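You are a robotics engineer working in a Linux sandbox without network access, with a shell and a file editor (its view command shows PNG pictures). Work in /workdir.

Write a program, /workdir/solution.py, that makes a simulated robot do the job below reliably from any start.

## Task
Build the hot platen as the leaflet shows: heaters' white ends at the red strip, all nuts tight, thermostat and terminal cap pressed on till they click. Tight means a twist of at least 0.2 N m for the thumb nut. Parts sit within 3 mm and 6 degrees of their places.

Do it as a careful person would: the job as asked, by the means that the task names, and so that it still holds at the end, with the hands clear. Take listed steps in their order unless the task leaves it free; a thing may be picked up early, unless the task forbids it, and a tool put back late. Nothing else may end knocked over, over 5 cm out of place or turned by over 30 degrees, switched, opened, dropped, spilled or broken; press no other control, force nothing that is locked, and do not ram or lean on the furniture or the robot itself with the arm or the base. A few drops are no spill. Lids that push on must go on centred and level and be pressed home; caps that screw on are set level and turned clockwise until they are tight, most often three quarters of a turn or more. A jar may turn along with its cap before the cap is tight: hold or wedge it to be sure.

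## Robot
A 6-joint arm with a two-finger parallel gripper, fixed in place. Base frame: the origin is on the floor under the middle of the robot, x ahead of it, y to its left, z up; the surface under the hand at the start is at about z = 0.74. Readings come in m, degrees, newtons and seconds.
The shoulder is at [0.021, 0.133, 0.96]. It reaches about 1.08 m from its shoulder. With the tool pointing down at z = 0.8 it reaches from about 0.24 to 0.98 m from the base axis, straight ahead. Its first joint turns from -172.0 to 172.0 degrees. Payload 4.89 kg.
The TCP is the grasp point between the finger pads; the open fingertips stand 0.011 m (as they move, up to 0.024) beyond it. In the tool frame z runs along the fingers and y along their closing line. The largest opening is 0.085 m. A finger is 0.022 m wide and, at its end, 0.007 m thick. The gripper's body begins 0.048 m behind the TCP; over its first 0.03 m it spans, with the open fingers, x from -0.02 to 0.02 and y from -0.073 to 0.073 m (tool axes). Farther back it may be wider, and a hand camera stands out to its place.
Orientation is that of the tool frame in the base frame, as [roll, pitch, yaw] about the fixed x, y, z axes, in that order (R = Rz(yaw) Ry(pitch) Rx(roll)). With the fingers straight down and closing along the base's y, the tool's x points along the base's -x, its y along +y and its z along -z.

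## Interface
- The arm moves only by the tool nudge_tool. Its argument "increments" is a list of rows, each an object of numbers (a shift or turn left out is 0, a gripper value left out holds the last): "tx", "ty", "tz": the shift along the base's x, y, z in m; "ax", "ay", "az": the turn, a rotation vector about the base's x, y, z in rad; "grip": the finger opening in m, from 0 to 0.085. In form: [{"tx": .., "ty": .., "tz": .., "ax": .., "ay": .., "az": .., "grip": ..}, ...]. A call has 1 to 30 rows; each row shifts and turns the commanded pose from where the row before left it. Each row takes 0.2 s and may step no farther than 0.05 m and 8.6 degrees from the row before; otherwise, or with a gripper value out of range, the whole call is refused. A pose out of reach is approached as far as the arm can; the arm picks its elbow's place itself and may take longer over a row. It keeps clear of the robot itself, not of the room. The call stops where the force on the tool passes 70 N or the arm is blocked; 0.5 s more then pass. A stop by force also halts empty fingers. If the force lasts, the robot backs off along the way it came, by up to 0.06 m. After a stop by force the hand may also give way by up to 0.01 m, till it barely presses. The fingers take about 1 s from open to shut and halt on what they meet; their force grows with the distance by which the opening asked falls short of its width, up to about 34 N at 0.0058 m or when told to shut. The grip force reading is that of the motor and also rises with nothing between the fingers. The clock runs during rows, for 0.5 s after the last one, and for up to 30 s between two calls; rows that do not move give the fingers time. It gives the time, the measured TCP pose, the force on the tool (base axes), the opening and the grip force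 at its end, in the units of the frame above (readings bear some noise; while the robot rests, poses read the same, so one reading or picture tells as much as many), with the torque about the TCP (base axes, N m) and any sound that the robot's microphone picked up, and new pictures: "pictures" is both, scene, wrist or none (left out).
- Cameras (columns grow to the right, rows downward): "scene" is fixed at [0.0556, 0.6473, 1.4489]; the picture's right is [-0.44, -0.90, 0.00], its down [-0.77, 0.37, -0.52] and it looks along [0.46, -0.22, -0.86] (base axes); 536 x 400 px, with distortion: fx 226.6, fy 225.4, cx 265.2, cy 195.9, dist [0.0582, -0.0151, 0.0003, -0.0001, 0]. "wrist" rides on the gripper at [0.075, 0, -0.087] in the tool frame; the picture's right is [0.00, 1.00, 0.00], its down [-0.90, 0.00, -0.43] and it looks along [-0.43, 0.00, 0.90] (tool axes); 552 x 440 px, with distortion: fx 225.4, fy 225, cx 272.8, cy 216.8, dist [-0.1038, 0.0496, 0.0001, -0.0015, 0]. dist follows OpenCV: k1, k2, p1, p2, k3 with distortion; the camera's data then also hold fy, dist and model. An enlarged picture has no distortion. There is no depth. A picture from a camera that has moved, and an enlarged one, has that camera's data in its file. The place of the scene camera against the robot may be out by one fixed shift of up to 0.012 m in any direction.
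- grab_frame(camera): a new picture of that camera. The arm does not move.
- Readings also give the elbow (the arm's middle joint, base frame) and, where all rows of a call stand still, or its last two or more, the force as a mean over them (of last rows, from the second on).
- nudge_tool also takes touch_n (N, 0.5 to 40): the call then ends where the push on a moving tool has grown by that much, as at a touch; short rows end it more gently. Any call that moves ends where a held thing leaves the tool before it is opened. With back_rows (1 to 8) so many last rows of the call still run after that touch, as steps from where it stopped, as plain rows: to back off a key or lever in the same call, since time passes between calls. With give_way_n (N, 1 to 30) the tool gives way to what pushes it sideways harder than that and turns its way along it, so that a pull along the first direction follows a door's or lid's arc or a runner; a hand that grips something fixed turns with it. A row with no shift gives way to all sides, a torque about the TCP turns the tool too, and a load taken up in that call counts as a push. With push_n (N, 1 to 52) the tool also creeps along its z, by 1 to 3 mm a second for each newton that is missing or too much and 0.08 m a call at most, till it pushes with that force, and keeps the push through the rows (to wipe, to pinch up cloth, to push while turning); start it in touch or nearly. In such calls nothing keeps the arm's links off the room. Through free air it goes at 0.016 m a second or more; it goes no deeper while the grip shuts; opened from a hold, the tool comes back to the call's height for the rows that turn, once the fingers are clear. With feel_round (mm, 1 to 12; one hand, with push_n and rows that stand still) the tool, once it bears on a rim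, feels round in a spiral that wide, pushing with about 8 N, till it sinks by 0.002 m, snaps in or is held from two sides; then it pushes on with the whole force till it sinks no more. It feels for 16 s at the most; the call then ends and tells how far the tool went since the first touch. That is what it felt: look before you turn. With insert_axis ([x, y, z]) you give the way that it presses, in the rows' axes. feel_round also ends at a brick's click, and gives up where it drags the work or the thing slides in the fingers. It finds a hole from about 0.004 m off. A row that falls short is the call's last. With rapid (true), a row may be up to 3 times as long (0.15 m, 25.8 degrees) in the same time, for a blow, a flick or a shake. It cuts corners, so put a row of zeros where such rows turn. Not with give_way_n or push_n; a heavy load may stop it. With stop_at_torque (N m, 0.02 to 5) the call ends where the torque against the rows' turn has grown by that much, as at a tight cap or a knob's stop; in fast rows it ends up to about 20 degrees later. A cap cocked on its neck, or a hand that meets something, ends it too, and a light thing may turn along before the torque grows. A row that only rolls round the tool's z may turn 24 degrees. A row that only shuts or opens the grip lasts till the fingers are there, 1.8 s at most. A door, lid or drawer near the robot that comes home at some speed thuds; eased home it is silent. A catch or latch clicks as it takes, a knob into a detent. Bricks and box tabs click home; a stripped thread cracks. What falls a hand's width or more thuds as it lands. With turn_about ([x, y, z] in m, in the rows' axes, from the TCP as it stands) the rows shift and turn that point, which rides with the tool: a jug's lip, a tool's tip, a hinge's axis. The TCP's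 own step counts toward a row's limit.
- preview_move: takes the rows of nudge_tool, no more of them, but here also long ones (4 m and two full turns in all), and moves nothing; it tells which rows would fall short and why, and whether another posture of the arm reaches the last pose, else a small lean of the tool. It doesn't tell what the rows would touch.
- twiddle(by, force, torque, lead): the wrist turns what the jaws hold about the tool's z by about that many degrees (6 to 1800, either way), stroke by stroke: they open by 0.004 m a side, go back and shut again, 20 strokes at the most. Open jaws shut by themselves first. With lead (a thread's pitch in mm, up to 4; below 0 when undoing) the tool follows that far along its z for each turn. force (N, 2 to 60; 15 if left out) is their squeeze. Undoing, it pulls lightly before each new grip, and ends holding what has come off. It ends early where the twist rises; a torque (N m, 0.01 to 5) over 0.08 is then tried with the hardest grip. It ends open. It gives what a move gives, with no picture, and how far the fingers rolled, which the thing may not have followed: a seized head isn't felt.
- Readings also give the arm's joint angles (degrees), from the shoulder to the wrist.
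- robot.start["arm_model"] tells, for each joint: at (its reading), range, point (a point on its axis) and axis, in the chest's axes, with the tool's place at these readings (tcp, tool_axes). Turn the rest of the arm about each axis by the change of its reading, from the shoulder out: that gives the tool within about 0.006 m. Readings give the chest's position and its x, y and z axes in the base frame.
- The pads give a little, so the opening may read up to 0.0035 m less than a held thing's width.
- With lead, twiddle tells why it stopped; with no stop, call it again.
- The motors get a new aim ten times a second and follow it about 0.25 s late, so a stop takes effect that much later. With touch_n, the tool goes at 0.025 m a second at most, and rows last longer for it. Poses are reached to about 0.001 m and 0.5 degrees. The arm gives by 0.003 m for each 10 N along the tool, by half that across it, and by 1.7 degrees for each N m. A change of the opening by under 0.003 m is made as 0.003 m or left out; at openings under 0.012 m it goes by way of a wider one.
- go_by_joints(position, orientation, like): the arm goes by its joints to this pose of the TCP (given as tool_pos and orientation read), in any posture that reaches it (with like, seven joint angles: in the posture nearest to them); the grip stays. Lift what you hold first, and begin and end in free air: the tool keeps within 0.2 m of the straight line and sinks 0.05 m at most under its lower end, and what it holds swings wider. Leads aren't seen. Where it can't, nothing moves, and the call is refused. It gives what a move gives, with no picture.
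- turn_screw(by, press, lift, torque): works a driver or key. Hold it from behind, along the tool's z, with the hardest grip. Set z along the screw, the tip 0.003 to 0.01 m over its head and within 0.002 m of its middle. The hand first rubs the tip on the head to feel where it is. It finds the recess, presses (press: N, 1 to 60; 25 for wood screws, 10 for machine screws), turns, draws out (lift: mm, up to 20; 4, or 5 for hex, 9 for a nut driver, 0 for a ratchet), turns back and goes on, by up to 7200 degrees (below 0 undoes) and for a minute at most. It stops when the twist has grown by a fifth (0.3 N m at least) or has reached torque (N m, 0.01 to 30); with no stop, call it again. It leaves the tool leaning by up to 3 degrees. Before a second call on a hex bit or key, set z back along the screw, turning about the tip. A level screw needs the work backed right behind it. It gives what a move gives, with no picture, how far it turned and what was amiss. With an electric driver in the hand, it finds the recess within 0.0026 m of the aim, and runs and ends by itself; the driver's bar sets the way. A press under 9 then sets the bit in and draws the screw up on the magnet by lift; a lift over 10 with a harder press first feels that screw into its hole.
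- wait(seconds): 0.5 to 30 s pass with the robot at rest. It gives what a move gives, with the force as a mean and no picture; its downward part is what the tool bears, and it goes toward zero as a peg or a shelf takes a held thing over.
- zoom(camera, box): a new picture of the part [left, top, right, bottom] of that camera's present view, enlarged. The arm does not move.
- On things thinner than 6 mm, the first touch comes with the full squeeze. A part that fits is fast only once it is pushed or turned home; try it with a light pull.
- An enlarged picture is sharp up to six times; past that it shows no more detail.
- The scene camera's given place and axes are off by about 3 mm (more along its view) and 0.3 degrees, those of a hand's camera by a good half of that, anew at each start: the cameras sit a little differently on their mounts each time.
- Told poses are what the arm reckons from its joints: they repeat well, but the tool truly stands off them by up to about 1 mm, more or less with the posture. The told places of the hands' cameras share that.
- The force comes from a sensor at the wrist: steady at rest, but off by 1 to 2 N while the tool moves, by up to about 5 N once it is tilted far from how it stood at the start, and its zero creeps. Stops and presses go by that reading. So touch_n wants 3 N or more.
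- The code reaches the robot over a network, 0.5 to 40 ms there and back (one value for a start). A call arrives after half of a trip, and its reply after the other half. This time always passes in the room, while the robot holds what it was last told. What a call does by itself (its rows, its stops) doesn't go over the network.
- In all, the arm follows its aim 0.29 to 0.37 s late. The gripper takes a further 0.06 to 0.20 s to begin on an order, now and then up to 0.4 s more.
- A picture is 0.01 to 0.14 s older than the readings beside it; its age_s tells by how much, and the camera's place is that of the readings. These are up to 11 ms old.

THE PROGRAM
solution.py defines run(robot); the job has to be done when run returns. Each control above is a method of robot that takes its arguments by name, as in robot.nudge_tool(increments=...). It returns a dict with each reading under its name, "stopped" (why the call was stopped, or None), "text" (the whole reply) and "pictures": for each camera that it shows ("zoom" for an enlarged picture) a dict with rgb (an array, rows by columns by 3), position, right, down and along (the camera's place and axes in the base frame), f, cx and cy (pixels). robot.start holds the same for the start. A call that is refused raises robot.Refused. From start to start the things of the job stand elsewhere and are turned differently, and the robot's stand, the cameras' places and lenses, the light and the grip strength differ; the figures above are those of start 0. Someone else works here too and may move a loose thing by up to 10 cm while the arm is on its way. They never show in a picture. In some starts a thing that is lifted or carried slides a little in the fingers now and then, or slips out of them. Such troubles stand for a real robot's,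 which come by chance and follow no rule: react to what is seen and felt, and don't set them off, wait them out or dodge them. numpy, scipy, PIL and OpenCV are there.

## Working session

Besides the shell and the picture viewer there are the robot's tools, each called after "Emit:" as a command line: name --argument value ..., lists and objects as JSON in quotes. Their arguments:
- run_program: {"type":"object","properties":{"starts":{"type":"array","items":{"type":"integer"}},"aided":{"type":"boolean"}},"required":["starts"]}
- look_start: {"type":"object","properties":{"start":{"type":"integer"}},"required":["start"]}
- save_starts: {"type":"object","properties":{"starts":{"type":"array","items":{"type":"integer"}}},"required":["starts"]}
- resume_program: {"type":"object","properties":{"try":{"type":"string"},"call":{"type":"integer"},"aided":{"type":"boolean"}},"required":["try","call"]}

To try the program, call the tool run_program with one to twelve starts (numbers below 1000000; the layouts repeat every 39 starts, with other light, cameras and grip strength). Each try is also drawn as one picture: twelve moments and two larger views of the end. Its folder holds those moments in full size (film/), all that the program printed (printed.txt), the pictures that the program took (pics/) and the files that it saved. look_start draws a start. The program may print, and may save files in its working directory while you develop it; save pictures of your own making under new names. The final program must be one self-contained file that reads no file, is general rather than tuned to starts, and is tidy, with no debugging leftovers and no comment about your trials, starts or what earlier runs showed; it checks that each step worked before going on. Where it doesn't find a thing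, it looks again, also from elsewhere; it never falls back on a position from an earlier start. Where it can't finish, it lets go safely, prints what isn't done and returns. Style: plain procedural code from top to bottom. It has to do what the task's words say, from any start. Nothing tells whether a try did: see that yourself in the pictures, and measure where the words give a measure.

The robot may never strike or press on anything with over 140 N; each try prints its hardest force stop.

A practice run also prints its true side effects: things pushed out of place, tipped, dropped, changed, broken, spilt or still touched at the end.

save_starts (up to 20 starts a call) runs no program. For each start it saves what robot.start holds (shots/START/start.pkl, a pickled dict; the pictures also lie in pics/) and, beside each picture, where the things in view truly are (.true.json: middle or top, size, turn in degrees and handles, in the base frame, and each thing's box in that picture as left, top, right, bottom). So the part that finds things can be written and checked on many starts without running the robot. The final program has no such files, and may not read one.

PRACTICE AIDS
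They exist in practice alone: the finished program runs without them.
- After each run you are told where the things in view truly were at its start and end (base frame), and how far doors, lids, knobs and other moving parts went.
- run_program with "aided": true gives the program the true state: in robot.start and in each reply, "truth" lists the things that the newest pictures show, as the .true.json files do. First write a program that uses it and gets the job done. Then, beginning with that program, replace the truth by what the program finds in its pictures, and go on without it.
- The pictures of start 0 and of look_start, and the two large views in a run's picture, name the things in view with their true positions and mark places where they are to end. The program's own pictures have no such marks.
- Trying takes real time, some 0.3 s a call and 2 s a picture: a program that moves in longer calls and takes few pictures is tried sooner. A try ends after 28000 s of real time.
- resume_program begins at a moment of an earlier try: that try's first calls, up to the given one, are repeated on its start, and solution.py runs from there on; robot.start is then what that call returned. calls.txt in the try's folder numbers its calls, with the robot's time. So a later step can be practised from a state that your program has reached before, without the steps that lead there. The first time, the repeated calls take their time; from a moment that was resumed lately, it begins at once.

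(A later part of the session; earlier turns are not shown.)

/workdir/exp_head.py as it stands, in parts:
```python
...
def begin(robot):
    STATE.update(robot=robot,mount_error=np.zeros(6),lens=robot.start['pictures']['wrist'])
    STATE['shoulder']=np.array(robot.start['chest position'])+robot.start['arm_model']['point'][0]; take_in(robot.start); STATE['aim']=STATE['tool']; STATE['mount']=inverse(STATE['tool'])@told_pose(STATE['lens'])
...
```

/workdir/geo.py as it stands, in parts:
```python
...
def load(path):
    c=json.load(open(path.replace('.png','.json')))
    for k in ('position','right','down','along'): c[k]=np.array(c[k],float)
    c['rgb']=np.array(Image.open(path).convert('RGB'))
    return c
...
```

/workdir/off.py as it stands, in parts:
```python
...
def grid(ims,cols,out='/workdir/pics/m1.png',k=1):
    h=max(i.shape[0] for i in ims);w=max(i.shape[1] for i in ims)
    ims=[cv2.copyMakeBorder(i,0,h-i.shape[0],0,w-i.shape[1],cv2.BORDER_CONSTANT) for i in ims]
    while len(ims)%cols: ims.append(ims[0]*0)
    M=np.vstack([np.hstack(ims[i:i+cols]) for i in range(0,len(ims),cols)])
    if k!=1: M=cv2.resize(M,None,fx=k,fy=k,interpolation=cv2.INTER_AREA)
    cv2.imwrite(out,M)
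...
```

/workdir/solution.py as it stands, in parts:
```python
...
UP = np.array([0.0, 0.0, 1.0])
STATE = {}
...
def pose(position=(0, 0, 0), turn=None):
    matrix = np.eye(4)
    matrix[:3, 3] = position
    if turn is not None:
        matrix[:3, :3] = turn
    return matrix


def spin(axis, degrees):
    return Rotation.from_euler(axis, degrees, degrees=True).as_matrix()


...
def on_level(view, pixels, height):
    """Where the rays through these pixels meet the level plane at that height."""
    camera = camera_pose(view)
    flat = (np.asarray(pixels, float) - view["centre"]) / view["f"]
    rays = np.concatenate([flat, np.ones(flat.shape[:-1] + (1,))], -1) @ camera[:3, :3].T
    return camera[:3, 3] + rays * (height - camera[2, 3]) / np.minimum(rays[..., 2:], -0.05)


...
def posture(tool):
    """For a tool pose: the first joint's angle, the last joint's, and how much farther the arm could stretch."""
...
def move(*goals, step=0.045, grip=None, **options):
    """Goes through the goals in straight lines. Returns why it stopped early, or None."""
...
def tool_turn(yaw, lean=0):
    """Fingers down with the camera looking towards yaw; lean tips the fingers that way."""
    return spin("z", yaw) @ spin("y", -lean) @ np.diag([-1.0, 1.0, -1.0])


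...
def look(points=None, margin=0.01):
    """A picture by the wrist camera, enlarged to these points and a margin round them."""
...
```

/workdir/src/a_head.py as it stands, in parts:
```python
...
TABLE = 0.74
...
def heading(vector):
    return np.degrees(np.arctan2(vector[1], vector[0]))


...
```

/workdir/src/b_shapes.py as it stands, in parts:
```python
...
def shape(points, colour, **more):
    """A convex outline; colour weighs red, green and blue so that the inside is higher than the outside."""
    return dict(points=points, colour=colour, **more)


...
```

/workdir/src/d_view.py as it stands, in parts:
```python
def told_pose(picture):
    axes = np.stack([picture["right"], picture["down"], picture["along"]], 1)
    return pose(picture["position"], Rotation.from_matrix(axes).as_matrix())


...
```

View /workdir/start0/pics/000_scene.png

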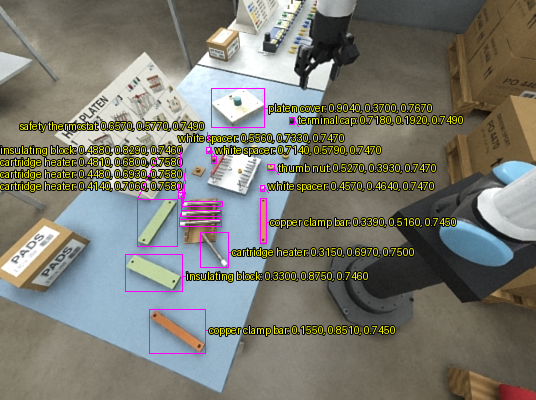

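View /workdir/runs/013_start1/film.png

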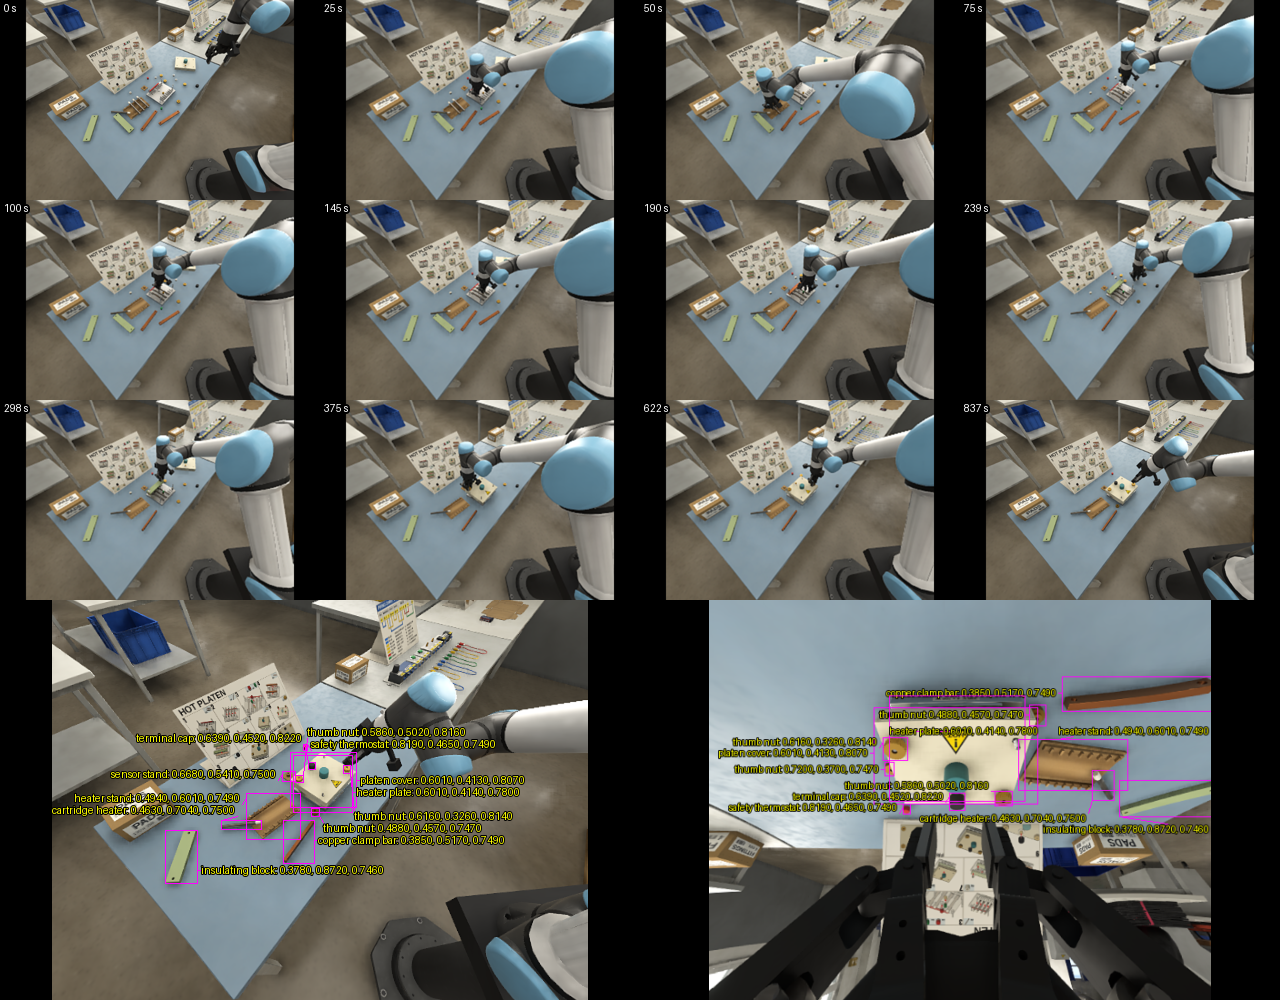

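```bash
cd /workdir && cat runs/013_start1/printed.txt | cut -c1-260; python3 -c "
import pickle
d=pickle.load(open('runs/007_start0/data.pkl','rb'))
print([(x['tag'],x['p'].round(2).tolist() if hasattr(x['p'],'round') else x['p']) for x in d['data']]); print(d['data'][0]['pic'].keys()); print(len(d['truth']))"
```

```text
cal [-1.4892022  -2.44019513 -1.4808015   1.55277769 -0.40025786  4.83581929] [601.56 417.76 740.33   0.1   -0.13 -45.05] 0.7543174914685028
heater 0.82 [  -0.04    0.35   20.74 -179.9    -0.56 -179.95] [  -0.32   -0.08   20.37 -179.93   -0.49 -179.82] 0.83 0.0123
  local [ 0.   -0.14 -0.18  0.    0.   -0.05] 0.87 [   0.53   -0.07   20.11 -179.96   -0.15 -179.82] 0.83
   3 [-0.2 -0.5 12.7] [0.2 0.8 0.2] True
   low 26.8 [-0.7, 0.4, 0.0] [-0.01, -0.06, 0.02] 0.0123 ["stopped in row 3: the force on the tool changed by as much as was asked; the commanded pose now lies on the row's line, as far along as the tool got"] {}
   end [-0.48  0.81 -0.19 -0.   -0.01 -0.08] 0.85
heater 0.76 [ -0.42   0.4   20.38 179.6   -0.06 179.78] [  -0.38   -0.07   20.7   179.64    0.05 -179.81] 0.86 0.0123
  local [ 0.32 -0.66  0.04  0.   -0.    0.02] 0.86 [  -0.38   -0.04   20.65  179.61   -0.   -179.84] 0.87
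   1 [-0.1 -0.2 12.5] [-0.1  0.1  0. ] False
   low 42.0 [-1.0, 0.1, 5.0] [-0.14, 0.18, 0.04] 0.0123 [] {}
   end [-0.49  0.04  0.42  0.01  0.33 -0.04] 0.9
heater 0.81 [  -0.26    0.17   20.36  180.     -0.27 -179.87] [   0.36   -0.08   19.69 -179.99   -0.07 -179.81] 0.85 0.0123
  local [ 0.28 -0.31 -0.29  0.   -0.    0.02] 0.88 [   0.42   -0.07   19.53 -179.99   -0.2  -179.83] 0.85
   2 [-0.1  0.3 12.7] [0.7 0.  0.6] False
   low 59.2 [0.4, 0.0, 3.5] [0.04, -0.07, 0.03] 0.0123 [] {}
   end [ 0.55  0.1   0.05  0.01  0.07 -0.71] 0.59
heater 0.24 [  -1.43   -0.     25.71  179.93    4.77 -179.57] [  -1.07    0.29   25.7   179.97    4.77 -179.08] 0.64 0.0
  local [ 0.4  -0.39  0.05  0.    0.    0.04] 0.88 [  -0.69    0.17   25.56  179.98    4.89 -179.03] 0.31
   3 [ 0.1 -0.3 12.9] [ 0.2 -0.3 -1.4] False
   low 82.3 [-0.1, -0.1, 0.3] [0.02, -0.02, 0.01] 0.0 [] {}
   end [-1.87  0.8  -0.83  0.    0.11  0.61] 0.39
thermostat 0.0 [  -0.19   -0.18   32.1   179.95    0.09 -120.  ] [   0.21   -0.15   32.34  179.97    0.1  -120.  ] 0.03 0.0
  local [ 0.4  -0.39 -0.04  0.   -0.    0.  ] 0.81 [   0.21   -0.15   32.34  179.97    0.1  -120.  ] 0.0
   3 [0.2 0.4 9.6] [ 0.   0.4 -2.1] False
   low 100.9 [0.1, -0.2, 0.1] [0.03, 0.0, 0.02] 0.0 [] {}
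   [ 3.8  1.1 -2.4]
   feel 118.1 [-1.4, 4.3, 7.3] [0.04, -0.01, -0.02] 0.0 ['mean force: [-1.34, 3.2, 7.44]', 'the tool went since the first touch: [0.0029, -0.0021, 0.0001]'] {}
   end [ 0.17  0.03  0.02 -0.    0.01  0.  ] 0.01
sensor 1.0 [  0.14  -0.87  40.23 179.86  -0.   -45.2 ] [  -0.01   -0.07   40.11 -179.95    0.29  -45.19] 0.63 0.0128
  local [ 0.37 -0.4  -0.08  0.    0.   -0.01] 0.86 [  -0.     -0.13   40.1  -179.86    0.41  -45.2 ] 0.57
   3 [ 0.5  1.5 13.8] [ 0.6  1.6 10.8] True
   low 138.3 [-0.3, -0.2, 0.5] [0.03, -0.03, 0.01] 0.0128 ["stopped in row 5: the force on the tool changed by as much as was asked; the commanded pose now lies on the row's line, as far along as the tool got"] {}
   [-0.6 -0.   0.1]
   feel 144.7 [0.3, -0.3, 0.2] [0.03, -0.05, 0.01] 0.0128 ['mean force: [-0.48, -0.92, 6.87]', 'the tool went since the first touch: [-0.0027, -0.0003, -0.011]', 'stopped in row 3: it sank and bears again, or is held from two sides; the commanded pose is now t
   end [-0.39 -0.1  -0.26  0.03  0.14  0.  ] 0.75
bar 1.0 [   0.13    0.21   26.94 -179.8     0.1  -179.53] [  -0.      0.01   27.11 -179.81    0.51 -179.7 ] 1.0 0.018
  local [-0.07 -0.14  0.22  0.   -0.   -0.07] 0.57 [  -0.05   -0.01   27.12 -179.81    0.51 -179.69] 0.86
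   1 [ 0.4  0.3 51.9] [-0.3  0.6 -1. ] False
   low 164.8 [-0.4, -0.8, 1.8] [0.06, 0.04, 0.03] 0.018 [] {}
   end [-0.59  0.26 -0.83 -0.05 -0.45 -0.09] 0.9
bar 0.99 [  -0.15   -0.15   26.22 -179.8     0.3  -179.8 ] [  -0.43    1.82   26.17 -179.89    0.16  179.21] 0.33 0.0
  local [-0.06 -0.25  0.11  0.   -0.    0.02] 0.65 [   0.01    1.95   26.17 -179.91    0.24  179.38] 0.06
   3 [-0.1  0.4 52.2] [-0.3 -0.1 -2.3] False
   low 187.2 [-0.3, -0.4, 0.5] [0.05, -0.05, 0.02] 0.0 [] {}
   end [ 1.11  0.24  0.02 -0.01  0.06 -0.06] 0.01
block 0.95 [  0.15  -0.19  28.99 179.99   0.1  175.99] [   0.74   -0.15   29.24 -179.95    0.39  178.14] 0.97 0.0387
  local [ 0.17 -0.29  0.14 -0.   -0.   -0.07] 0.34 [   0.62   -0.01   29.27 -179.88    0.36  178.18] 0.98
   3 [ 0.3  0.3 42.5] [ 0.4  0.1 -0.3] False
   low 209.6 [-1.0, -0.7, 2.8] [0.1, 0.03, 0.03] 0.0387 [] {}
   end [ 0.54  0.09 -0.03  0.06  0.03 -0.22] 0.88
block 0.97 [  1.74   3.61  48.   179.6   -0.3  179.54] [  0.58   3.48  51.06 179.48  -0.01 179.65] 0.92 0.0
  local [ 0.27 -0.75  0.25  0.    0.    0.04] 0.64 [ -0.1    3.38  51.1  179.5   -0.11 179.65] 0.18
   1 [ 0.4  0.2 41.9] [-0.1 -0.3 -2.3] False
   low 231.7 [-0.6, -0.7, 0.1] [0.1, -0.08, 0.02] 0.0 [] {}
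   end [ 0.55 -0.71 -0.02  0.04 -0.   -0.1 ] 0.19
spacer 0.99 [  -0.32   -0.14   27.03  179.87   -0.06 -159.4 ] [   0.2     0.02   27.21 -179.99    0.09 -159.4 ] 0.78 0.0147
  local [ 0.   -0.12 -0.48  0.    0.   -0.1 ] 0.49 [   0.21    0.02   27.18 -179.98    0.12 -159.39] 0.7
   0 [ 0.1 -0.2 30.8] [ 0.3  0.3 15. ] True
   low 248.4 [-0.4, -0.7, 0.8] [0.08, -0.03, 0.02] 0.0147 ["stopped in row 6: the force on the tool changed by as much as was asked; the commanded pose now lies on the row's line, as far along as the tool got"] {}
   [ 0.2 -1.2  0.7]
   feel 252.4 [-0.5, -0.3, 0.4] [0.05, -0.08, 0.01] 0.0147 ['mean force: [-1.42, -0.77, 5.78]', 'the tool went since the first touch: [-0.0009, -0.0009, -0.0144]', 'stopped in row 3: it sank and bears again, or is held from two sides; the commanded pose is now
   end [ 0.42 -0.91  0.3   0.12  0.1  -0.  ] 0.56
spacer 0.99 [  -0.35    0.18   26.72 -179.87    0.06 -159.9 ] [  -0.11    0.07   26.56 -179.72    0.2  -159.9 ] 0.72 0.0152
  local [ 0.48 -0.28  0.38  0.    0.   -0.03] 0.67 [  -0.05    0.03   26.38 -179.72    0.33 -159.9 ] 0.53
   3 [-0.5  0.3 29.8] [ 0.2  0.6 14.1] True
   low 271.9 [-0.2, -0.3, 1.0] [0.03, -0.01, 0.01] 0.0152 ["stopped in row 6: the force on the tool changed by as much as was asked; the commanded pose now lies on the row's line, as far along as the tool got"] {}
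   [ -1.1  -0.5 -22.2]
   feel 278.0 [0.7, -0.2, 0.5] [0.04, -0.03, 0.01] 0.0152 ['mean force: [-0.9, -0.75, 4.84]', 'the tool went since the first touch: [-0.0015, 0.0001, -0.0364]', 'stopped in row 3: it sank and bears again, or is held from two sides; the commanded pose is now th
   end [ 1.68 -0.17  0.01  0.02 -0.03  0.  ] 0.19
spacer 1.0 [  -0.04    0.05   27.47  179.81   -0.12 -150.4 ] [  -0.01    0.02   26.96 -179.98    0.07 -150.38] 0.81 0.0152
  local [ 0.27 -0.6  -0.19  0.   -0.   -0.  ] 0.48 [  -0.02    0.02   26.98 -179.97    0.07 -150.36] 0.69
   0 [-0.   0.2 29.3] [ 0.2  0.6 14.5] True
   low 292.7 [-0.7, -0.8, 0.9] [0.1, -0.11, 0.0] 0.0152 ["stopped in row 6: the force on the tool changed by as much as was asked; the commanded pose now lies on the row's line, as far along as the tool got"] {}
   [-1.1 -0.1  0.1]
   feel 297.0 [-0.2, -0.7, 1.6] [0.06, -0.07, 0.01] 0.0152 ['mean force: [-1.11, -1.1, 6.51]', 'the tool went since the first touch: [-0.0011, 0.0007, -0.0144]', 'stopped in row 3: it sank and bears again, or is held from two sides; the commanded pose is now t
   end [-0.62 -0.48  0.12  0.05  0.04  0.01] 0.52
spacer 1.0 [  -0.08   -0.17   27.45 -180.      0.   -134.  ] [   0.17    0.03   27.3  -179.83    0.07 -133.99] 0.71 0.0147
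  local [ 0.24 -0.04 -0.11  0.    0.   -0.05] 0.62 [   0.22    0.04   27.18 -179.7     0.11 -133.98] 0.46
   3 [-0.2  1.7 30.2] [ 0.   1.8 29.2] True
   low 314.5 [-0.5, -0.6, 0.5] [0.09, -0.08, 0.01] 0.0147 ["stopped in row 4: the force on the tool changed by as much as was asked; the commanded pose now lies on the row's line, as far along as the tool got"] {}
   [-0.8 -1.5 15.1]
   feel 320.5 [-0.4, -0.9, 1.0] [0.12, -0.08, 0.02] 0.0147 ['mean force: [-0.45, -0.76, 7.06]', 'the tool went since the first touch: [-0.0028, -0.0019, -0.0141]', 'stopped in row 3: it sank and bears again, or is held from two sides; the commanded pose is now
   end [-0.11 -0.17 -0.06  0.09  0.05 -0.01] 0.13
cover 0.98 [ -0.53  -0.44  56.43 179.7   -0.    89.7 ] [ -0.26   0.    56.43 179.48   0.12  89.74] 0.95 0.0341
   0 [-0.1 -0.1 15.7] [-0.2  0.1 11.8] True
   low 336.9 [0.0, -0.8, -3.2] [0.12, 0.0, 0.01] 0.0341 ["stopped in row 6: the force on the tool changed by as much as was asked; the commanded pose now lies on the row's line, as far along as the tool got"] {}
   [ 0.4 -1.4 -7.1]
   feel 341.1 [0.3, -0.4, -0.9] [0.07, -0.03, 0.01] 0.0341 ['mean force: [-0.99, -1.69, 1.7]', 'the tool went since the first touch: [-0.0014, -0.0015, -0.0052]', 'stopped in row 3: it sank and bears again, or is held from two sides; the commanded pose is now 
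   end [-0.08  0.72 -1.09  0.21 -0.35 -0.24] 0.22
nut 0.98 [   0.5     0.71   29.75 -180.      0.   -149.1 ] [   1.08   -0.01   29.28 -179.78    0.24 -149.08] 0.97 0.0244
   1 [-0.1  0.2 12.6] [ 0.1  0.2 10.4] True
   low 358.0 [-0.1, -0.5, 0.2] [0.02, 0.01, 0.02] 0.0244 ["stopped in row 5: the force on the tool changed by as much as was asked; the commanded pose now lies on the row's line, as far along as the tool got"] {}
   [ 1.2 -3.   5.5]
   feel 375.4 [0.9, 5.7, 6.4] [0.18, -0.09, 0.02] 0.0244 ['mean force: [0.73, 0.14, 7.8]', 'the tool went since the first touch: [-0.0012, -0.0032, -0.0005]'] {}
   [ 0.7 -3.2  4.3] [585.  501.9 841.8 179.8   0.2  64.4]
   twiddle 440.9 [-0.4, -0.6, 0.5] [0.09, -0.06, 0.01] 0.0376 ['mean force: [-0.35, -0.67, 0.35]', 'fingers rolled: 1060.0', 'strokes: 7'] {}
   [ 0.1 -3.3  2.6] [ 585.9  502.6  840.1 -179.5    0.1  134.6]
   twiddle 514.1 [0.2, -0.8, 0.4] [0.12, 0.03, 0.01] 0.0372 ['mean force: [0.18, -0.74, 0.32]', 'fingers rolled: 830.0', 'strokes: 7'] {}
   [ 1.5 -4.4  2.9] [ 585.7  502.5  840.4 -179.8   -0.4 -115.3]
   twiddle 537.7 [0.2, -1.2, 0.4] [0.17, 0.03, 0.01] 0.0376 ['mean force: [0.29, -1.17, 0.23]', 'fingers rolled: 62.0', 'strokes: 3', 'stopped: the twist at the wrist rose to the torque asked for'] {}
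   end [ 0.98 -3.13  0.19  0.16  0.31  0.05] 0.93
nut 1.0 [  -0.28   -0.18   29.74  179.84    0.16 -161.5 ] [   0.03    0.02   29.75 -179.96    0.42 -161.43] 0.93 0.0253
   0 [ 0.2  0.1 12.8] [ 0.2  0.1 11. ] True
   low 550.6 [0.4, -0.7, 0.8] [0.11, 0.07, 0.02] 0.0253 ["stopped in row 4: the force on the tool changed by as much as was asked; the commanded pose now lies on the row's line, as far along as the tool got"] {}
   [ 1.9 -2.8  5.4]
   feel 556.3 [0.6, -0.7, 0.8] [0.1, 0.01, 0.02] 0.0253 ['mean force: [-0.54, -0.55, 7.32]', 'the tool went since the first touch: [-0.0007, -0.0034, -0.0055]', 'stopped in row 3: it sank and bears again, or is held from two sides; the commanded pose is now th
   [ 1.6 -2.8  3.3] [614.5 326.9 841.4 180.   -0.1  44.9]
   twiddle 622.1 [0.2, -1.2, 0.3] [0.18, 0.03, 0.02] 0.0381 ['mean force: [0.29, -1.01, 0.24]', 'fingers rolled: 1080.0', 'strokes: 7'] {}
   [ 1.9 -2.8  1.9] [614.5 327.  840.  179.2  -0.1  44.8]
   twiddle 684.7 [0.5, -0.9, 0.6] [0.13, 0.06, 0.02] 0.0385 ['mean force: [0.37, -0.85, 0.53]', 'fingers rolled: 900.0', 'strokes: 6'] {}
   [ 1.7 -3.2  0.6] [614.2 326.8 838.7 179.8   0.4 106.6]
   twiddle 746.1 [-0.1, -1.2, 0.4] [0.18, -0.02, 0.01] 0.0376 ['mean force: [-0.2, -0.99, 0.42]', 'fingers rolled: 688.0', 'strokes: 6', 'stopped: the twist at the wrist rose to the torque asked for'] {}
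   end [ 0.38 -2.33  0.57  0.04  0.07 -0.09] 0.9
nut 0.94 [  0.92  -1.36  44.56 179.92   0.72 -62.3 ] [  0.5    0.52  44.58 179.82   0.57 -62.3 ] 0.91 0.0
   0 [-0.   0.3 12.6] [ 0.4  0.7 -2. ] False
   low 765.4 [0.1, -0.6, 0.7] [0.08, 0.01, 0.02] 0.0 [] {}
   [ 0.4  0.6 -2.2] [ 690.2  403.5  851.  -180.     0.4 -135.4]
   twiddle 767.5 [0.0, -0.7, 0.5] [0.09, 0.0, 0.02] 0.0 ['mean force: [0.03, -0.74, 0.5]', 'fingers rolled: 0.0', 'strokes: 0', 'stopped: the jaws are shut, and hold nothing'] {}
   end [ 0.27  0.2   0.09 -0.01  0.02 -0.  ] 0.04
nut 0.99 [  -0.68    0.39   30.13 -179.78    0.22 -153.3 ] [  -0.11    0.02   29.43 -179.65    0.47 -153.32] 0.97 0.0244
   3 [-0.2 -0.2 13. ] [0.1 0.  4.9] True
   low 785.2 [-0.3, -0.9, 1.0] [0.15, -0.05, 0.01] 0.0244 ["stopped in row 3: the force on the tool changed by as much as was asked; the commanded pose now lies on the row's line, as far along as the tool got"] {}
   [1.2 1.2 4.8] [ 515.7  432.6  843.5  179.9    0.2 -114.9]
   twiddle 806.4 [0.0, -0.9, 0.8] [0.13, 0.0, 0.01] 0.0 ['mean force: [-0.17, -1.05, 1.01]', 'fingers rolled: 160.0', 'strokes: 2', 'stopped: the grip shut on nothing'] {}
   [1.2 1.2 4.8] [ 515.7  432.6  843.5  179.9    0.2 -114.9]
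   twiddle 808.5 [0.0, -1.1, 0.5] [0.17, 0.01, 0.01] 0.0 ['mean force: [0.06, -1.0, 0.46]', 'fingers rolled: 0.0', 'strokes: 0', 'stopped: the jaws are shut, and hold nothing'] {}
   [1.2 1.2 4.8] [ 515.7  432.6  843.5  179.9    0.2 -114.9]
   twiddle 810.6 [0.2, -0.9, 0.5] [0.13, 0.04, 0.01] 0.0 ['mean force: [0.06, -1.02, 0.46]', 'fingers rolled: 0.0', 'strokes: 0', 'stopped: the jaws are shut, and hold nothing'] {}
   end [ 0.43 -0.45 -0.34  0.02  0.02 -0.  ] 0.02
cap 1.0 [   0.55    0.43   28.99  179.98   -0.1  -170.2 ] [   0.82    0.06   28.72 -179.85   -0.09 -170.21] 0.89 0.024
   0 [ 0.   0.  10.4] [0.3 0.4 9.3] True
   low 825.2 [-0.4, -1.0, 1.4] [0.14, -0.06, 0.02] 0.024 ["stopped in row 5: the force on the tool changed by as much as was asked; the commanded pose now lies on the row's line, as far along as the tool got"] {}
   [ 2.6 -3.8 -0.2]
   feel 831.7 [-0.5, -2.0, 4.5] [0.26, -0.06, 0.02] 0.024 ['mean force: [-0.31, -1.52, 9.02]', 'the tool went since the first touch: [-0.0014, -0.0045, -0.0091]', 'heard: snap', 'stopped in row 3: it sank and bears again, or is held from two sides; the command
   end [ 1.15 -1.22 -0.78  0.12  0.16  0.  ] 0.25
[('survey', [0.6, 0.16, 0.94]), ('survey', [0.5, 0.35, 0.94]), ('survey', [0.33, 0.49, 0.94]), ('survey', [0.13, 0.56, 0.94]), ('survey', [0.19, 0.75, 0.94]), ('survey', [0.44, 0.66, 0.94]), ('survey', [0.64, 0.49, 0.94]), ('survey', [0.77, 0.26, 0.94]), ('terminal cap', [0.72, 0.19, 0.87]), ('platen cover', [0.85, 0.35, 0.91]), ('white spacer', [0.75, 0.53, 0.86]), ('thumb nut', [0.53, 0.39, 0.87]), ('safety thermostat', [0.66, 0.58, 0.87]), ('heat sensor', [0.64, 0.68, 0.87]), ('cartridge heater', [0.47, 0.67, 0.92]), ('copper clamp bar', [0.33, 0.5, 0.9]), ('insulating block', [0.46, 0.78, 0.89]), ('cartridge heater',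 [0.31, 0.68, 0.91])]
dict_keys(['position', 'right', 'down', 'along', 'f', 'cx', 'cy', 'age_s', 'rgb'])
17
```

```bash
cd /workdir && cat > /tmp/far.py <<'E'
import json,glob,pickle,numpy as np
for s in range(20):
    T={}
    for k in (s,s+39,s+78):
        pass
    for f in glob.glob(f'shots/{s}/pics/*.true.json'):
        for t in json.load(open(f))['things']: T[(t['name'],tuple(t['centre']))]=t
    st=pickle.load(open(f'shots/{s}/start.pkl','rb'))
    c=st['pictures']['scene']; p=np.array(c['position']);a=np.array(c['along']); h=p+a*(0.74-p[2])/a[2]
    sh=np.array(st['chest position'])+st['arm_model']['point'][0]
    b0=np.degrees(np.arctan2(h[1]-sh[1],h[0]-sh[0])); tp=np.array(st['tool_pos'])
    bs=[np.degrees(np.arctan2(t['centre'][1]-sh[1],t['centre'][0]-sh[0])) for t in T.values()]
    rs=[np.hypot(t['centre'][1]-sh[1],t['centre'][0]-sh[0]) for t in T.values()]
    print(s,'sh',sh.round(3),'b0 %.0f r0 %.2f hand %.0f %.2f z%.2f| rel %.0f %.0f r %.2f %.2f'%(b0,np.hypot(*(h-sh)[:2]),np.degrees(np.arctan2(tp[1],tp[0]-sh[0])),np.hypot(*(tp-sh)[:2]),tp[2],min(bs)-b0,max(bs)-b0,min(rs),max(rs)),len(T),end=' ')
    for t,b,r in zip(T.values(),bs,rs):
        if r>0.89: print('[%s %.2f a%.0f]'%(t['name'].split()[-1],r,abs((t['yaw']+(90 if 'heater' in t['name'] else 0)-b+90)%180-90)),end=' ')
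    print()
E
python3 /tmp/far.py; sed -n 1,400p runs/013_start1/calls.txt | awk '$0 ~ /17[0-9]\./' | cut -c1-200 | head -20
```

```text
0 sh [0.06 0.   0.96] b0 51 r0 0.60 hand 31 0.52 z1.08| rel -34 33 r 0.59 0.93 16 [sensor 0.93 a6] [block 0.93 a71] [block 0.92 a32] [cover 0.92 a80] 
1 sh [0.06 0.   0.96] b0 41 r0 0.68 hand 15 0.50 z1.05| rel -30 29 r 0.51 0.93 16 [block 0.93 a75] 
2 sh [0.06 0.   0.96] b0 66 r0 0.60 hand 45 0.51 z0.98| rel -49 17 r 0.53 0.88 16 
3 sh [0.06 0.   0.96] b0 33 r0 0.64 hand 53 0.60 z1.07| rel -17 46 r 0.50 0.92 16 [heater 0.92 a52] 
4 sh [0.06 0.   0.96] b0 22 r0 0.87 hand 44 0.44 z1.02| rel -42 14 r 0.56 1.04 16 [heater 0.90 a48] [block 0.92 a81] [bar 0.91 a33] [block 1.04 a59] [cover 0.98 a2] [thermostat 0.91 a75] 
5 sh [0.06 0.   0.96] b0 77 r0 2.04 hand 93 0.63 z1.03| rel -52 1 r 0.56 0.95 16 [block 0.90 a41] [block 0.95 a45] [spacer 0.94 a73] 
6 sh [0.06 0.   0.96] b0 49 r0 0.64 hand 26 0.43 z1.08| rel -32 37 r 0.53 0.89 16 
7 sh [0.06 0.   0.96] b0 62 r0 0.48 hand 35 0.49 z1.01| rel -41 22 r 0.53 0.97 16 [block 0.97 a27] 
8 sh [ 0.06 -0.    0.96] b0 74 r0 0.82 hand 13 0.48 z1.07| rel -61 3 r 0.54 0.94 16 [block 0.94 a24] 
9 sh [ 0.06 -0.    0.96] b0 64 r0 1.62 hand 68 0.55 z1.07| rel -52 16 r 0.58 0.93 16 [bar 0.93 a77] 
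10 sh [0.06 0.   0.96] b0 72 r0 0.77 hand 85 0.51 z1.08| rel -51 7 r 0.57 1.03 16 [sensor 0.90 a42] [bar 1.03 a89] [cover 0.93 a18] [spacer 0.91 a33] [thermostat 0.90 a72] 
11 sh [0.06 0.   0.96] b0 37 r0 0.58 hand 64 0.47 z1.02| rel -21 43 r 0.52 0.90 16 [block 0.90 a1] 
12 sh [0.06 0.   0.96] b0 58 r0 0.64 hand 47 0.45 z1.03| rel -45 20 r 0.53 0.89 16 
13 sh [0.06 0.   0.96] b0 52 r0 2.07 hand 61 0.52 z1.01| rel -35 29 r 0.59 0.94 16 [heater 0.90 a28] [bar 0.90 a30] [block 0.94 a22] 
14 sh [ 0.06 -0.    0.96] b0 77 r0 1.85 hand 6 0.54 z1.04| rel -86 -26 r 0.54 1.01 16 [cover 1.01 a39] [spacer 0.92 a70] [thermostat 0.94 a34] 
15 sh [ 0.06 -0.    0.96] b0 19 r0 0.39 hand 54 0.43 z1.04| rel -0 64 r 0.46 0.94 16 [cover 0.94 a26] 
16 sh [ 0.06 -0.    0.96] b0 65 r0 0.52 hand 83 0.44 z0.98| rel -49 11 r 0.55 0.90 16 [thermostat 0.90 a62] 
17 sh [0.06 0.   0.96] b0 37 r0 0.87 hand 91 0.61 z1.03| rel -14 53 r 0.46 0.94 16 [block 0.94 a74] 
18 sh [0.06 0.   0.96] b0 46 r0 0.92 hand 51 0.54 z0.99| rel -29 33 r 0.51 0.92 16 [block 0.92 a27] 
19 sh [0.06 0.   0.96] b0 69 r0 1.29 hand 37 0.58 z1.08| rel -44 23 r 0.47 0.85 16 
134 170.0 s nudge_tool
135 170.0 s zoom
136 171.4 s nudge_tool
137 173.1 s nudge_tool
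138 174.2 s nudge_tool
139 174.2 s zoom
140 176.7 s nudge_tool
141 176.7 s zoom
142 176.7 s zoom
143 177.6 s nudge_tool
144 178.6 s nudge_tool
145 179.6 s nudge_tool
```

```bash
cd /workdir && cat > /tmp/v.py <<'E'
from off import *
import pickle
ims=[]
for s,idx in ((0,(1,5,6)),(4,(1,5,6))):
    d=pickle.load(open(f'runs/007_start{s}/data.pkl','rb'))['data']
    for i in idx: ims.append(d[i]['pic']['rgb'][:,:,::-1])
grid(ims,3)
E
PYTHONPATH=$PYTHONPATH:/workdir python3 /tmp/v.py
```

```text
(no output)
```

View /workdir/pics/m1.png

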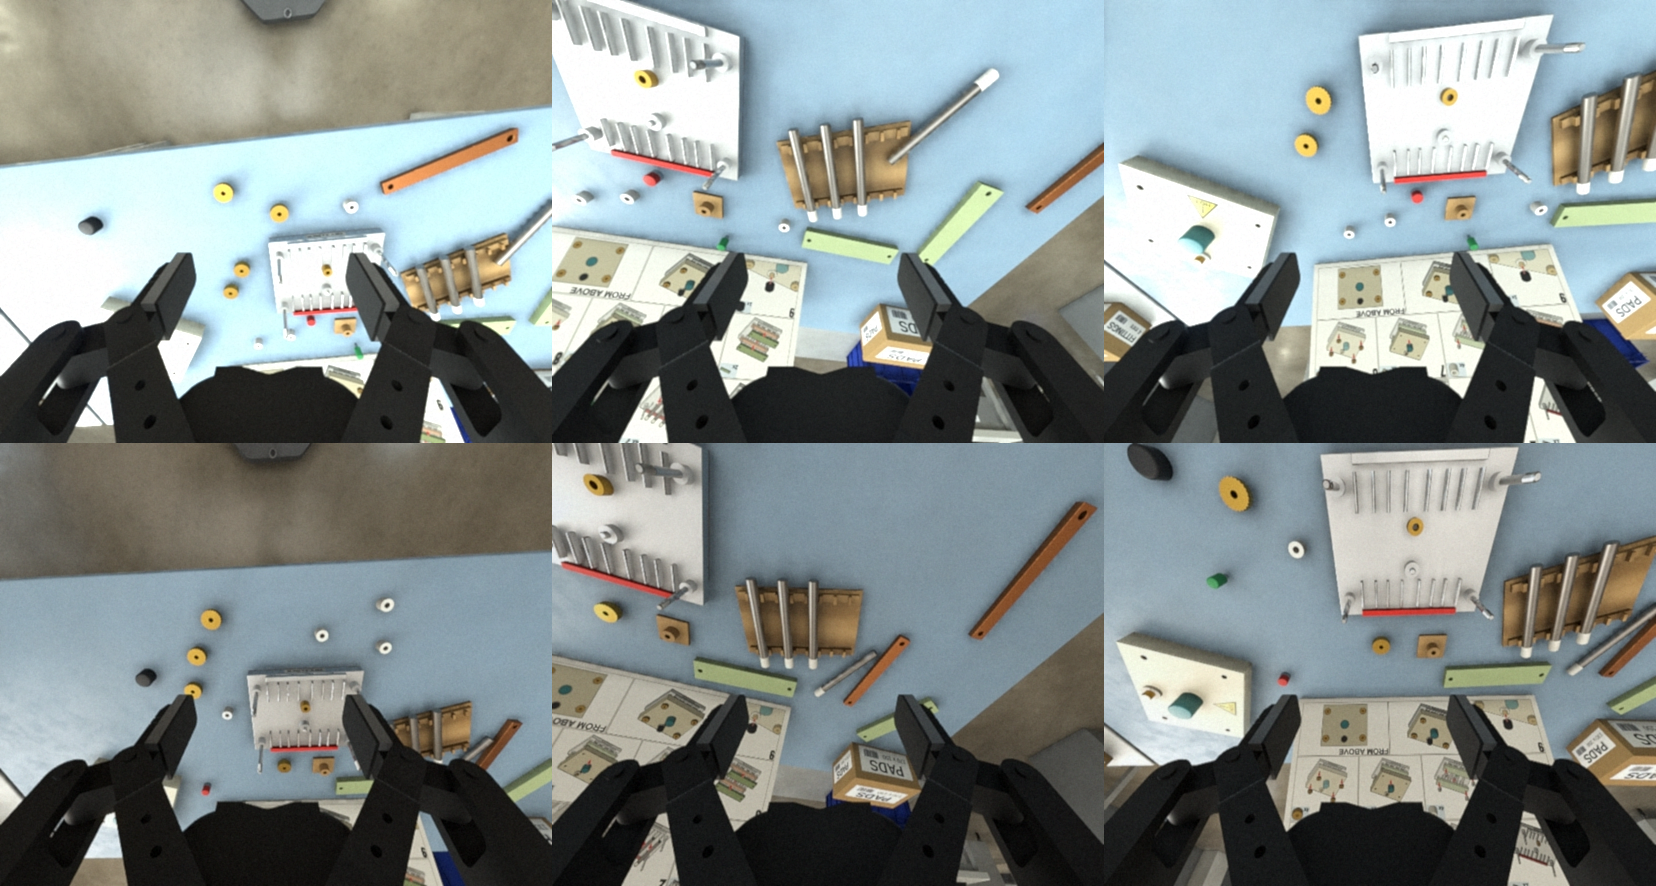

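```bash
cd /workdir
cat > /tmp/tb.py <<'E'
from off import *
import pickle
ims=[]
for s in list(range(20))+list(range(39,59))+list(range(78,98)):
    st=pickle.load(open(f'shots/{s}/start.pkl','rb')); c=st['pictures']['scene']
    rgb=cv2.GaussianBlur(c['rgb'].astype(np.float32),(0,0),1.5)+10
    v,u=np.mgrid[:rgb.shape[0],:rgb.shape[1]]
    rays=np.stack([(u-c['cx'])/c['f'],(v-c['cy'])/c['f'],np.ones(u.shape)],-1)@told_pose(c)[:3,:3].T
    P=np.array(c['position'])+rays*(TABLE-c['position'][2])/np.minimum(rays[...,2:],-.05)-[.06,0,0]
    r=np.hypot(P[...,0],P[...,1]); b=np.degrees(np.arctan2(P[...,1],P[...,0]))
    blue=np.log(rgb[...,2]/rgb[...,0]); near=(r>.5)&(r<1.1)
    m=near&(blue>np.median(blue)+.15)&(rgb[...,1]>0.7*rgb[...,2])
    m=ndimage.binary_opening(m,iterations=1)
    lab,n=ndimage.label(m); k=np.argmax(np.bincount(lab[m])); m=lab==k
    lo,hi=np.percentile(b[m],[.5,99.5])
    T=[t for f in glob.glob(f'shots/{s}/pics/*.true.json') for t in json.load(open(f))['things']]
    bs=[heading(np.array(t['centre'])-[.06,0,0]) for t in T]
    print(s,'%.0f %.0f | margins %.0f %.0f'%(lo,hi,min(bs)-lo,hi-max(bs)),end=' ;; ' if s%3 else '\n')
    im=c['rgb'][:,:,::-1].copy(); cs,_=cv2.findContours(m.astype(np.uint8),cv2.RETR_EXTERNAL,cv2.CHAIN_APPROX_NONE); cv2.drawContours(im,cs,-1,(0,0,255),2); cv2.putText(im,str(s),(5,40),0,1.4,(0,255,255),3); ims.append(cv2.resize(im,(268,200),interpolation=cv2.INTER_AREA))
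grid(ims[:30],6)
E
PYTHONPATH=$PYTHONPATH:/workdir python3 /tmp/tb.py
```

```text
0 -1 93 | margins 17 10
1 -7 91 | margins 18 21 ;; 2 -4 94 | margins 21 12 ;; 3 -8 97 | margins 24 18
4 -35 45 | margins 15 8 ;; 5 -2 93 | margins 28 14 ;; 6 -17 99 | margins 34 12
7 -1 99 | margins 22 15 ;; 8 -8 92 | margins 22 15 ;; 9 -7 96 | margins 19 16
10 -2 91 | margins 23 13 ;; 11 -7 95 | margins 23 15 ;; 12 -2 97 | margins 15 20
13 -4 116 | margins 21 35 ;; 14 -18 65 | margins 9 14 ;; 15 -12 43 | margins 31 -40
16 -7 92 | margins 24 17 ;; 17 -4 103 | margins 28 13 ;; 18 -5 102 | margins 22 23
19 -5 99 | margins 29 7 ;; 39 -3 95 | margins 19 12
40 -12 90 | margins 22 21 ;; 41 -31 97 | margins 48 14 ;; 42 -6 91 | margins 22 13
43 -49 48 | margins 29 12 ;; 44 1 94 | margins 25 16 ;; 45 -10 98 | margins 27 12
46 -5 95 | margins 26 12 ;; 47 -5 96 | margins 18 19 ;; 48 -7 94 | margins 18 14
49 -2 94 | margins 23 15 ;; 50 -5 97 | margins 21 17 ;; 51 -3 95 | margins 16 17
52 -3 99 | margins 21 18 ;; 53 -23 66 | margins 14 15 ;; 54 -8 98 | margins 27 16
55 -8 102 | margins 24 26 ;; 56 10 104 | margins 13 14 ;; 57 -6 94 | margins 22 15
58 1 104 | margins 24 12 ;; 78 -5 90 | margins 21 7
79 -6 91 | margins 16 21 ;; 80 -6 97 | margins 23 14 ;; 81 -10 88 | margins 26 9
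82 -48 52 | margins 28 16 ;; 83 2 94 | margins 23 15 ;; 84 -2 101 | margins 20 15
85 -6 96 | margins 27 12 ;; 86 -2 95 | margins 16 18 ;; 87 -5 98 | margins 17 18
88 -1 94 | margins 21 16 ;; 89 -7 97 | margins 22 17 ;; 90 -7 93 | margins 19 16
91 -4 116 | margins 22 35 ;; 92 -19 69 | margins 10 18 ;; 93 -14 38 | margins 33 -45
94 -4 90 | margins 20 15 ;; 95 -4 103 | margins 27 13 ;; 96 -6 105 | margins 22 26
97 -4 103 | margins 28 11 ;; 
```

View /workdir/pics/m1.png

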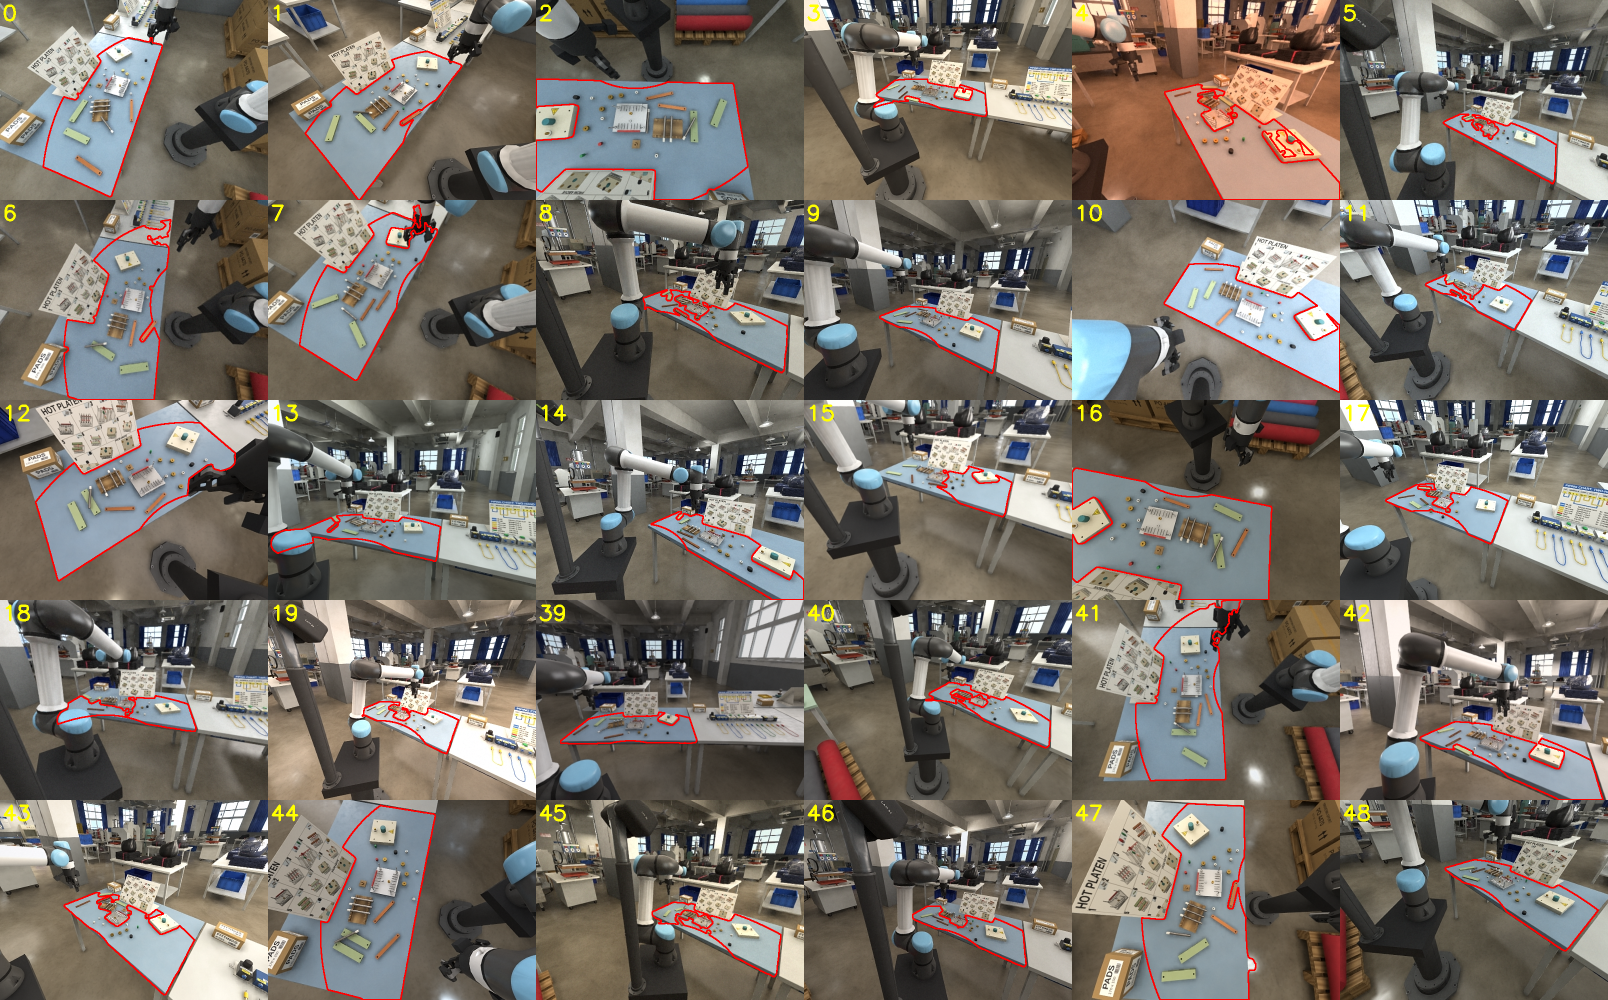

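```bash
cd /workdir && cat > exp3.py <<'E'
import pickle
def table_bearings(picture):
    rgb=cv2.GaussianBlur(picture['rgb'].astype(np.float32),(0,0),1.5)+10
    view={"told":told_pose(picture),"f":picture["f"],"centre":np.array([picture["cx"],picture["cy"]])}
    spots=on_level(view,np.stack(np.meshgrid(*map(np.arange,rgb.shape[1::-1])),-1),TABLE)-STATE['shoulder']
    r=np.hypot(spots[...,0],spots[...,1]); blue=np.log(rgb[...,2]/rgb[...,0])
    m=ndimage.binary_opening((r>.5)&(r<1.1)&(blue>np.median(blue)+.15)&(rgb[...,1]>0.7*rgb[...,2]))
    lab,n=ndimage.label(m); sizes=np.bincount(lab[m]); m&=sizes[np.minimum(lab,len(sizes)-1)]>.15*sizes.max()
    return np.percentile(heading(spots[m].T),[.5,99.5])
def overview(bearing,radius):
    d=spin('z',bearing)[:,0]; point=STATE['shoulder']*[1,1,0]+radius*d+TABLE*UP
    side=90 if posture(STATE['tool'])[1]<0 else -90
    turn=tool_turn(bearing+side,-10)
    at=STATE['shoulder']+min(radius,.78)*d-turn@STATE['mount'][:3,3]; at[2]=.95
    st=move(pose(at,turn),grip=.085)
    t=np.cross(UP,d)
    pts=[point+a*d*.18+b*t*.14 for a in(-1,1) for b in (-1,1)]
    return look(pts,0),st
def run(robot):
    begin(robot); D=[]
    zoom=robot.zoom
    class R:
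        def __getattr__(s,n): return getattr(robot,n)
        def zoom(s,**k):
            r=zoom(**k); D.append(dict(pic=r['pictures']['zoom'],truth=r.get('truth'),opening=STATE['opening'])); return r
    STATE['robot']=R()
    lo,hi=table_bearings(robot.start['pictures']['scene']); print(lo,hi)
    bs=np.linspace(lo+10,hi-10,int(np.ceil((hi-lo-20)/14))+1)
    move(pose([*STATE['aim'][:2,3],.95],STATE['aim'][:3,:3]))
    for b in bs: print(overview(b,.6)[1],end=' ')
    for b in bs[::-1]: print(overview(b,.92)[1],end=' ')
    pickle.dump(D,open('data.pkl','wb'))
E
cat src/[a-f]_*.py exp_head.py exp3.py > solution.py
```

```text
(no output)
```

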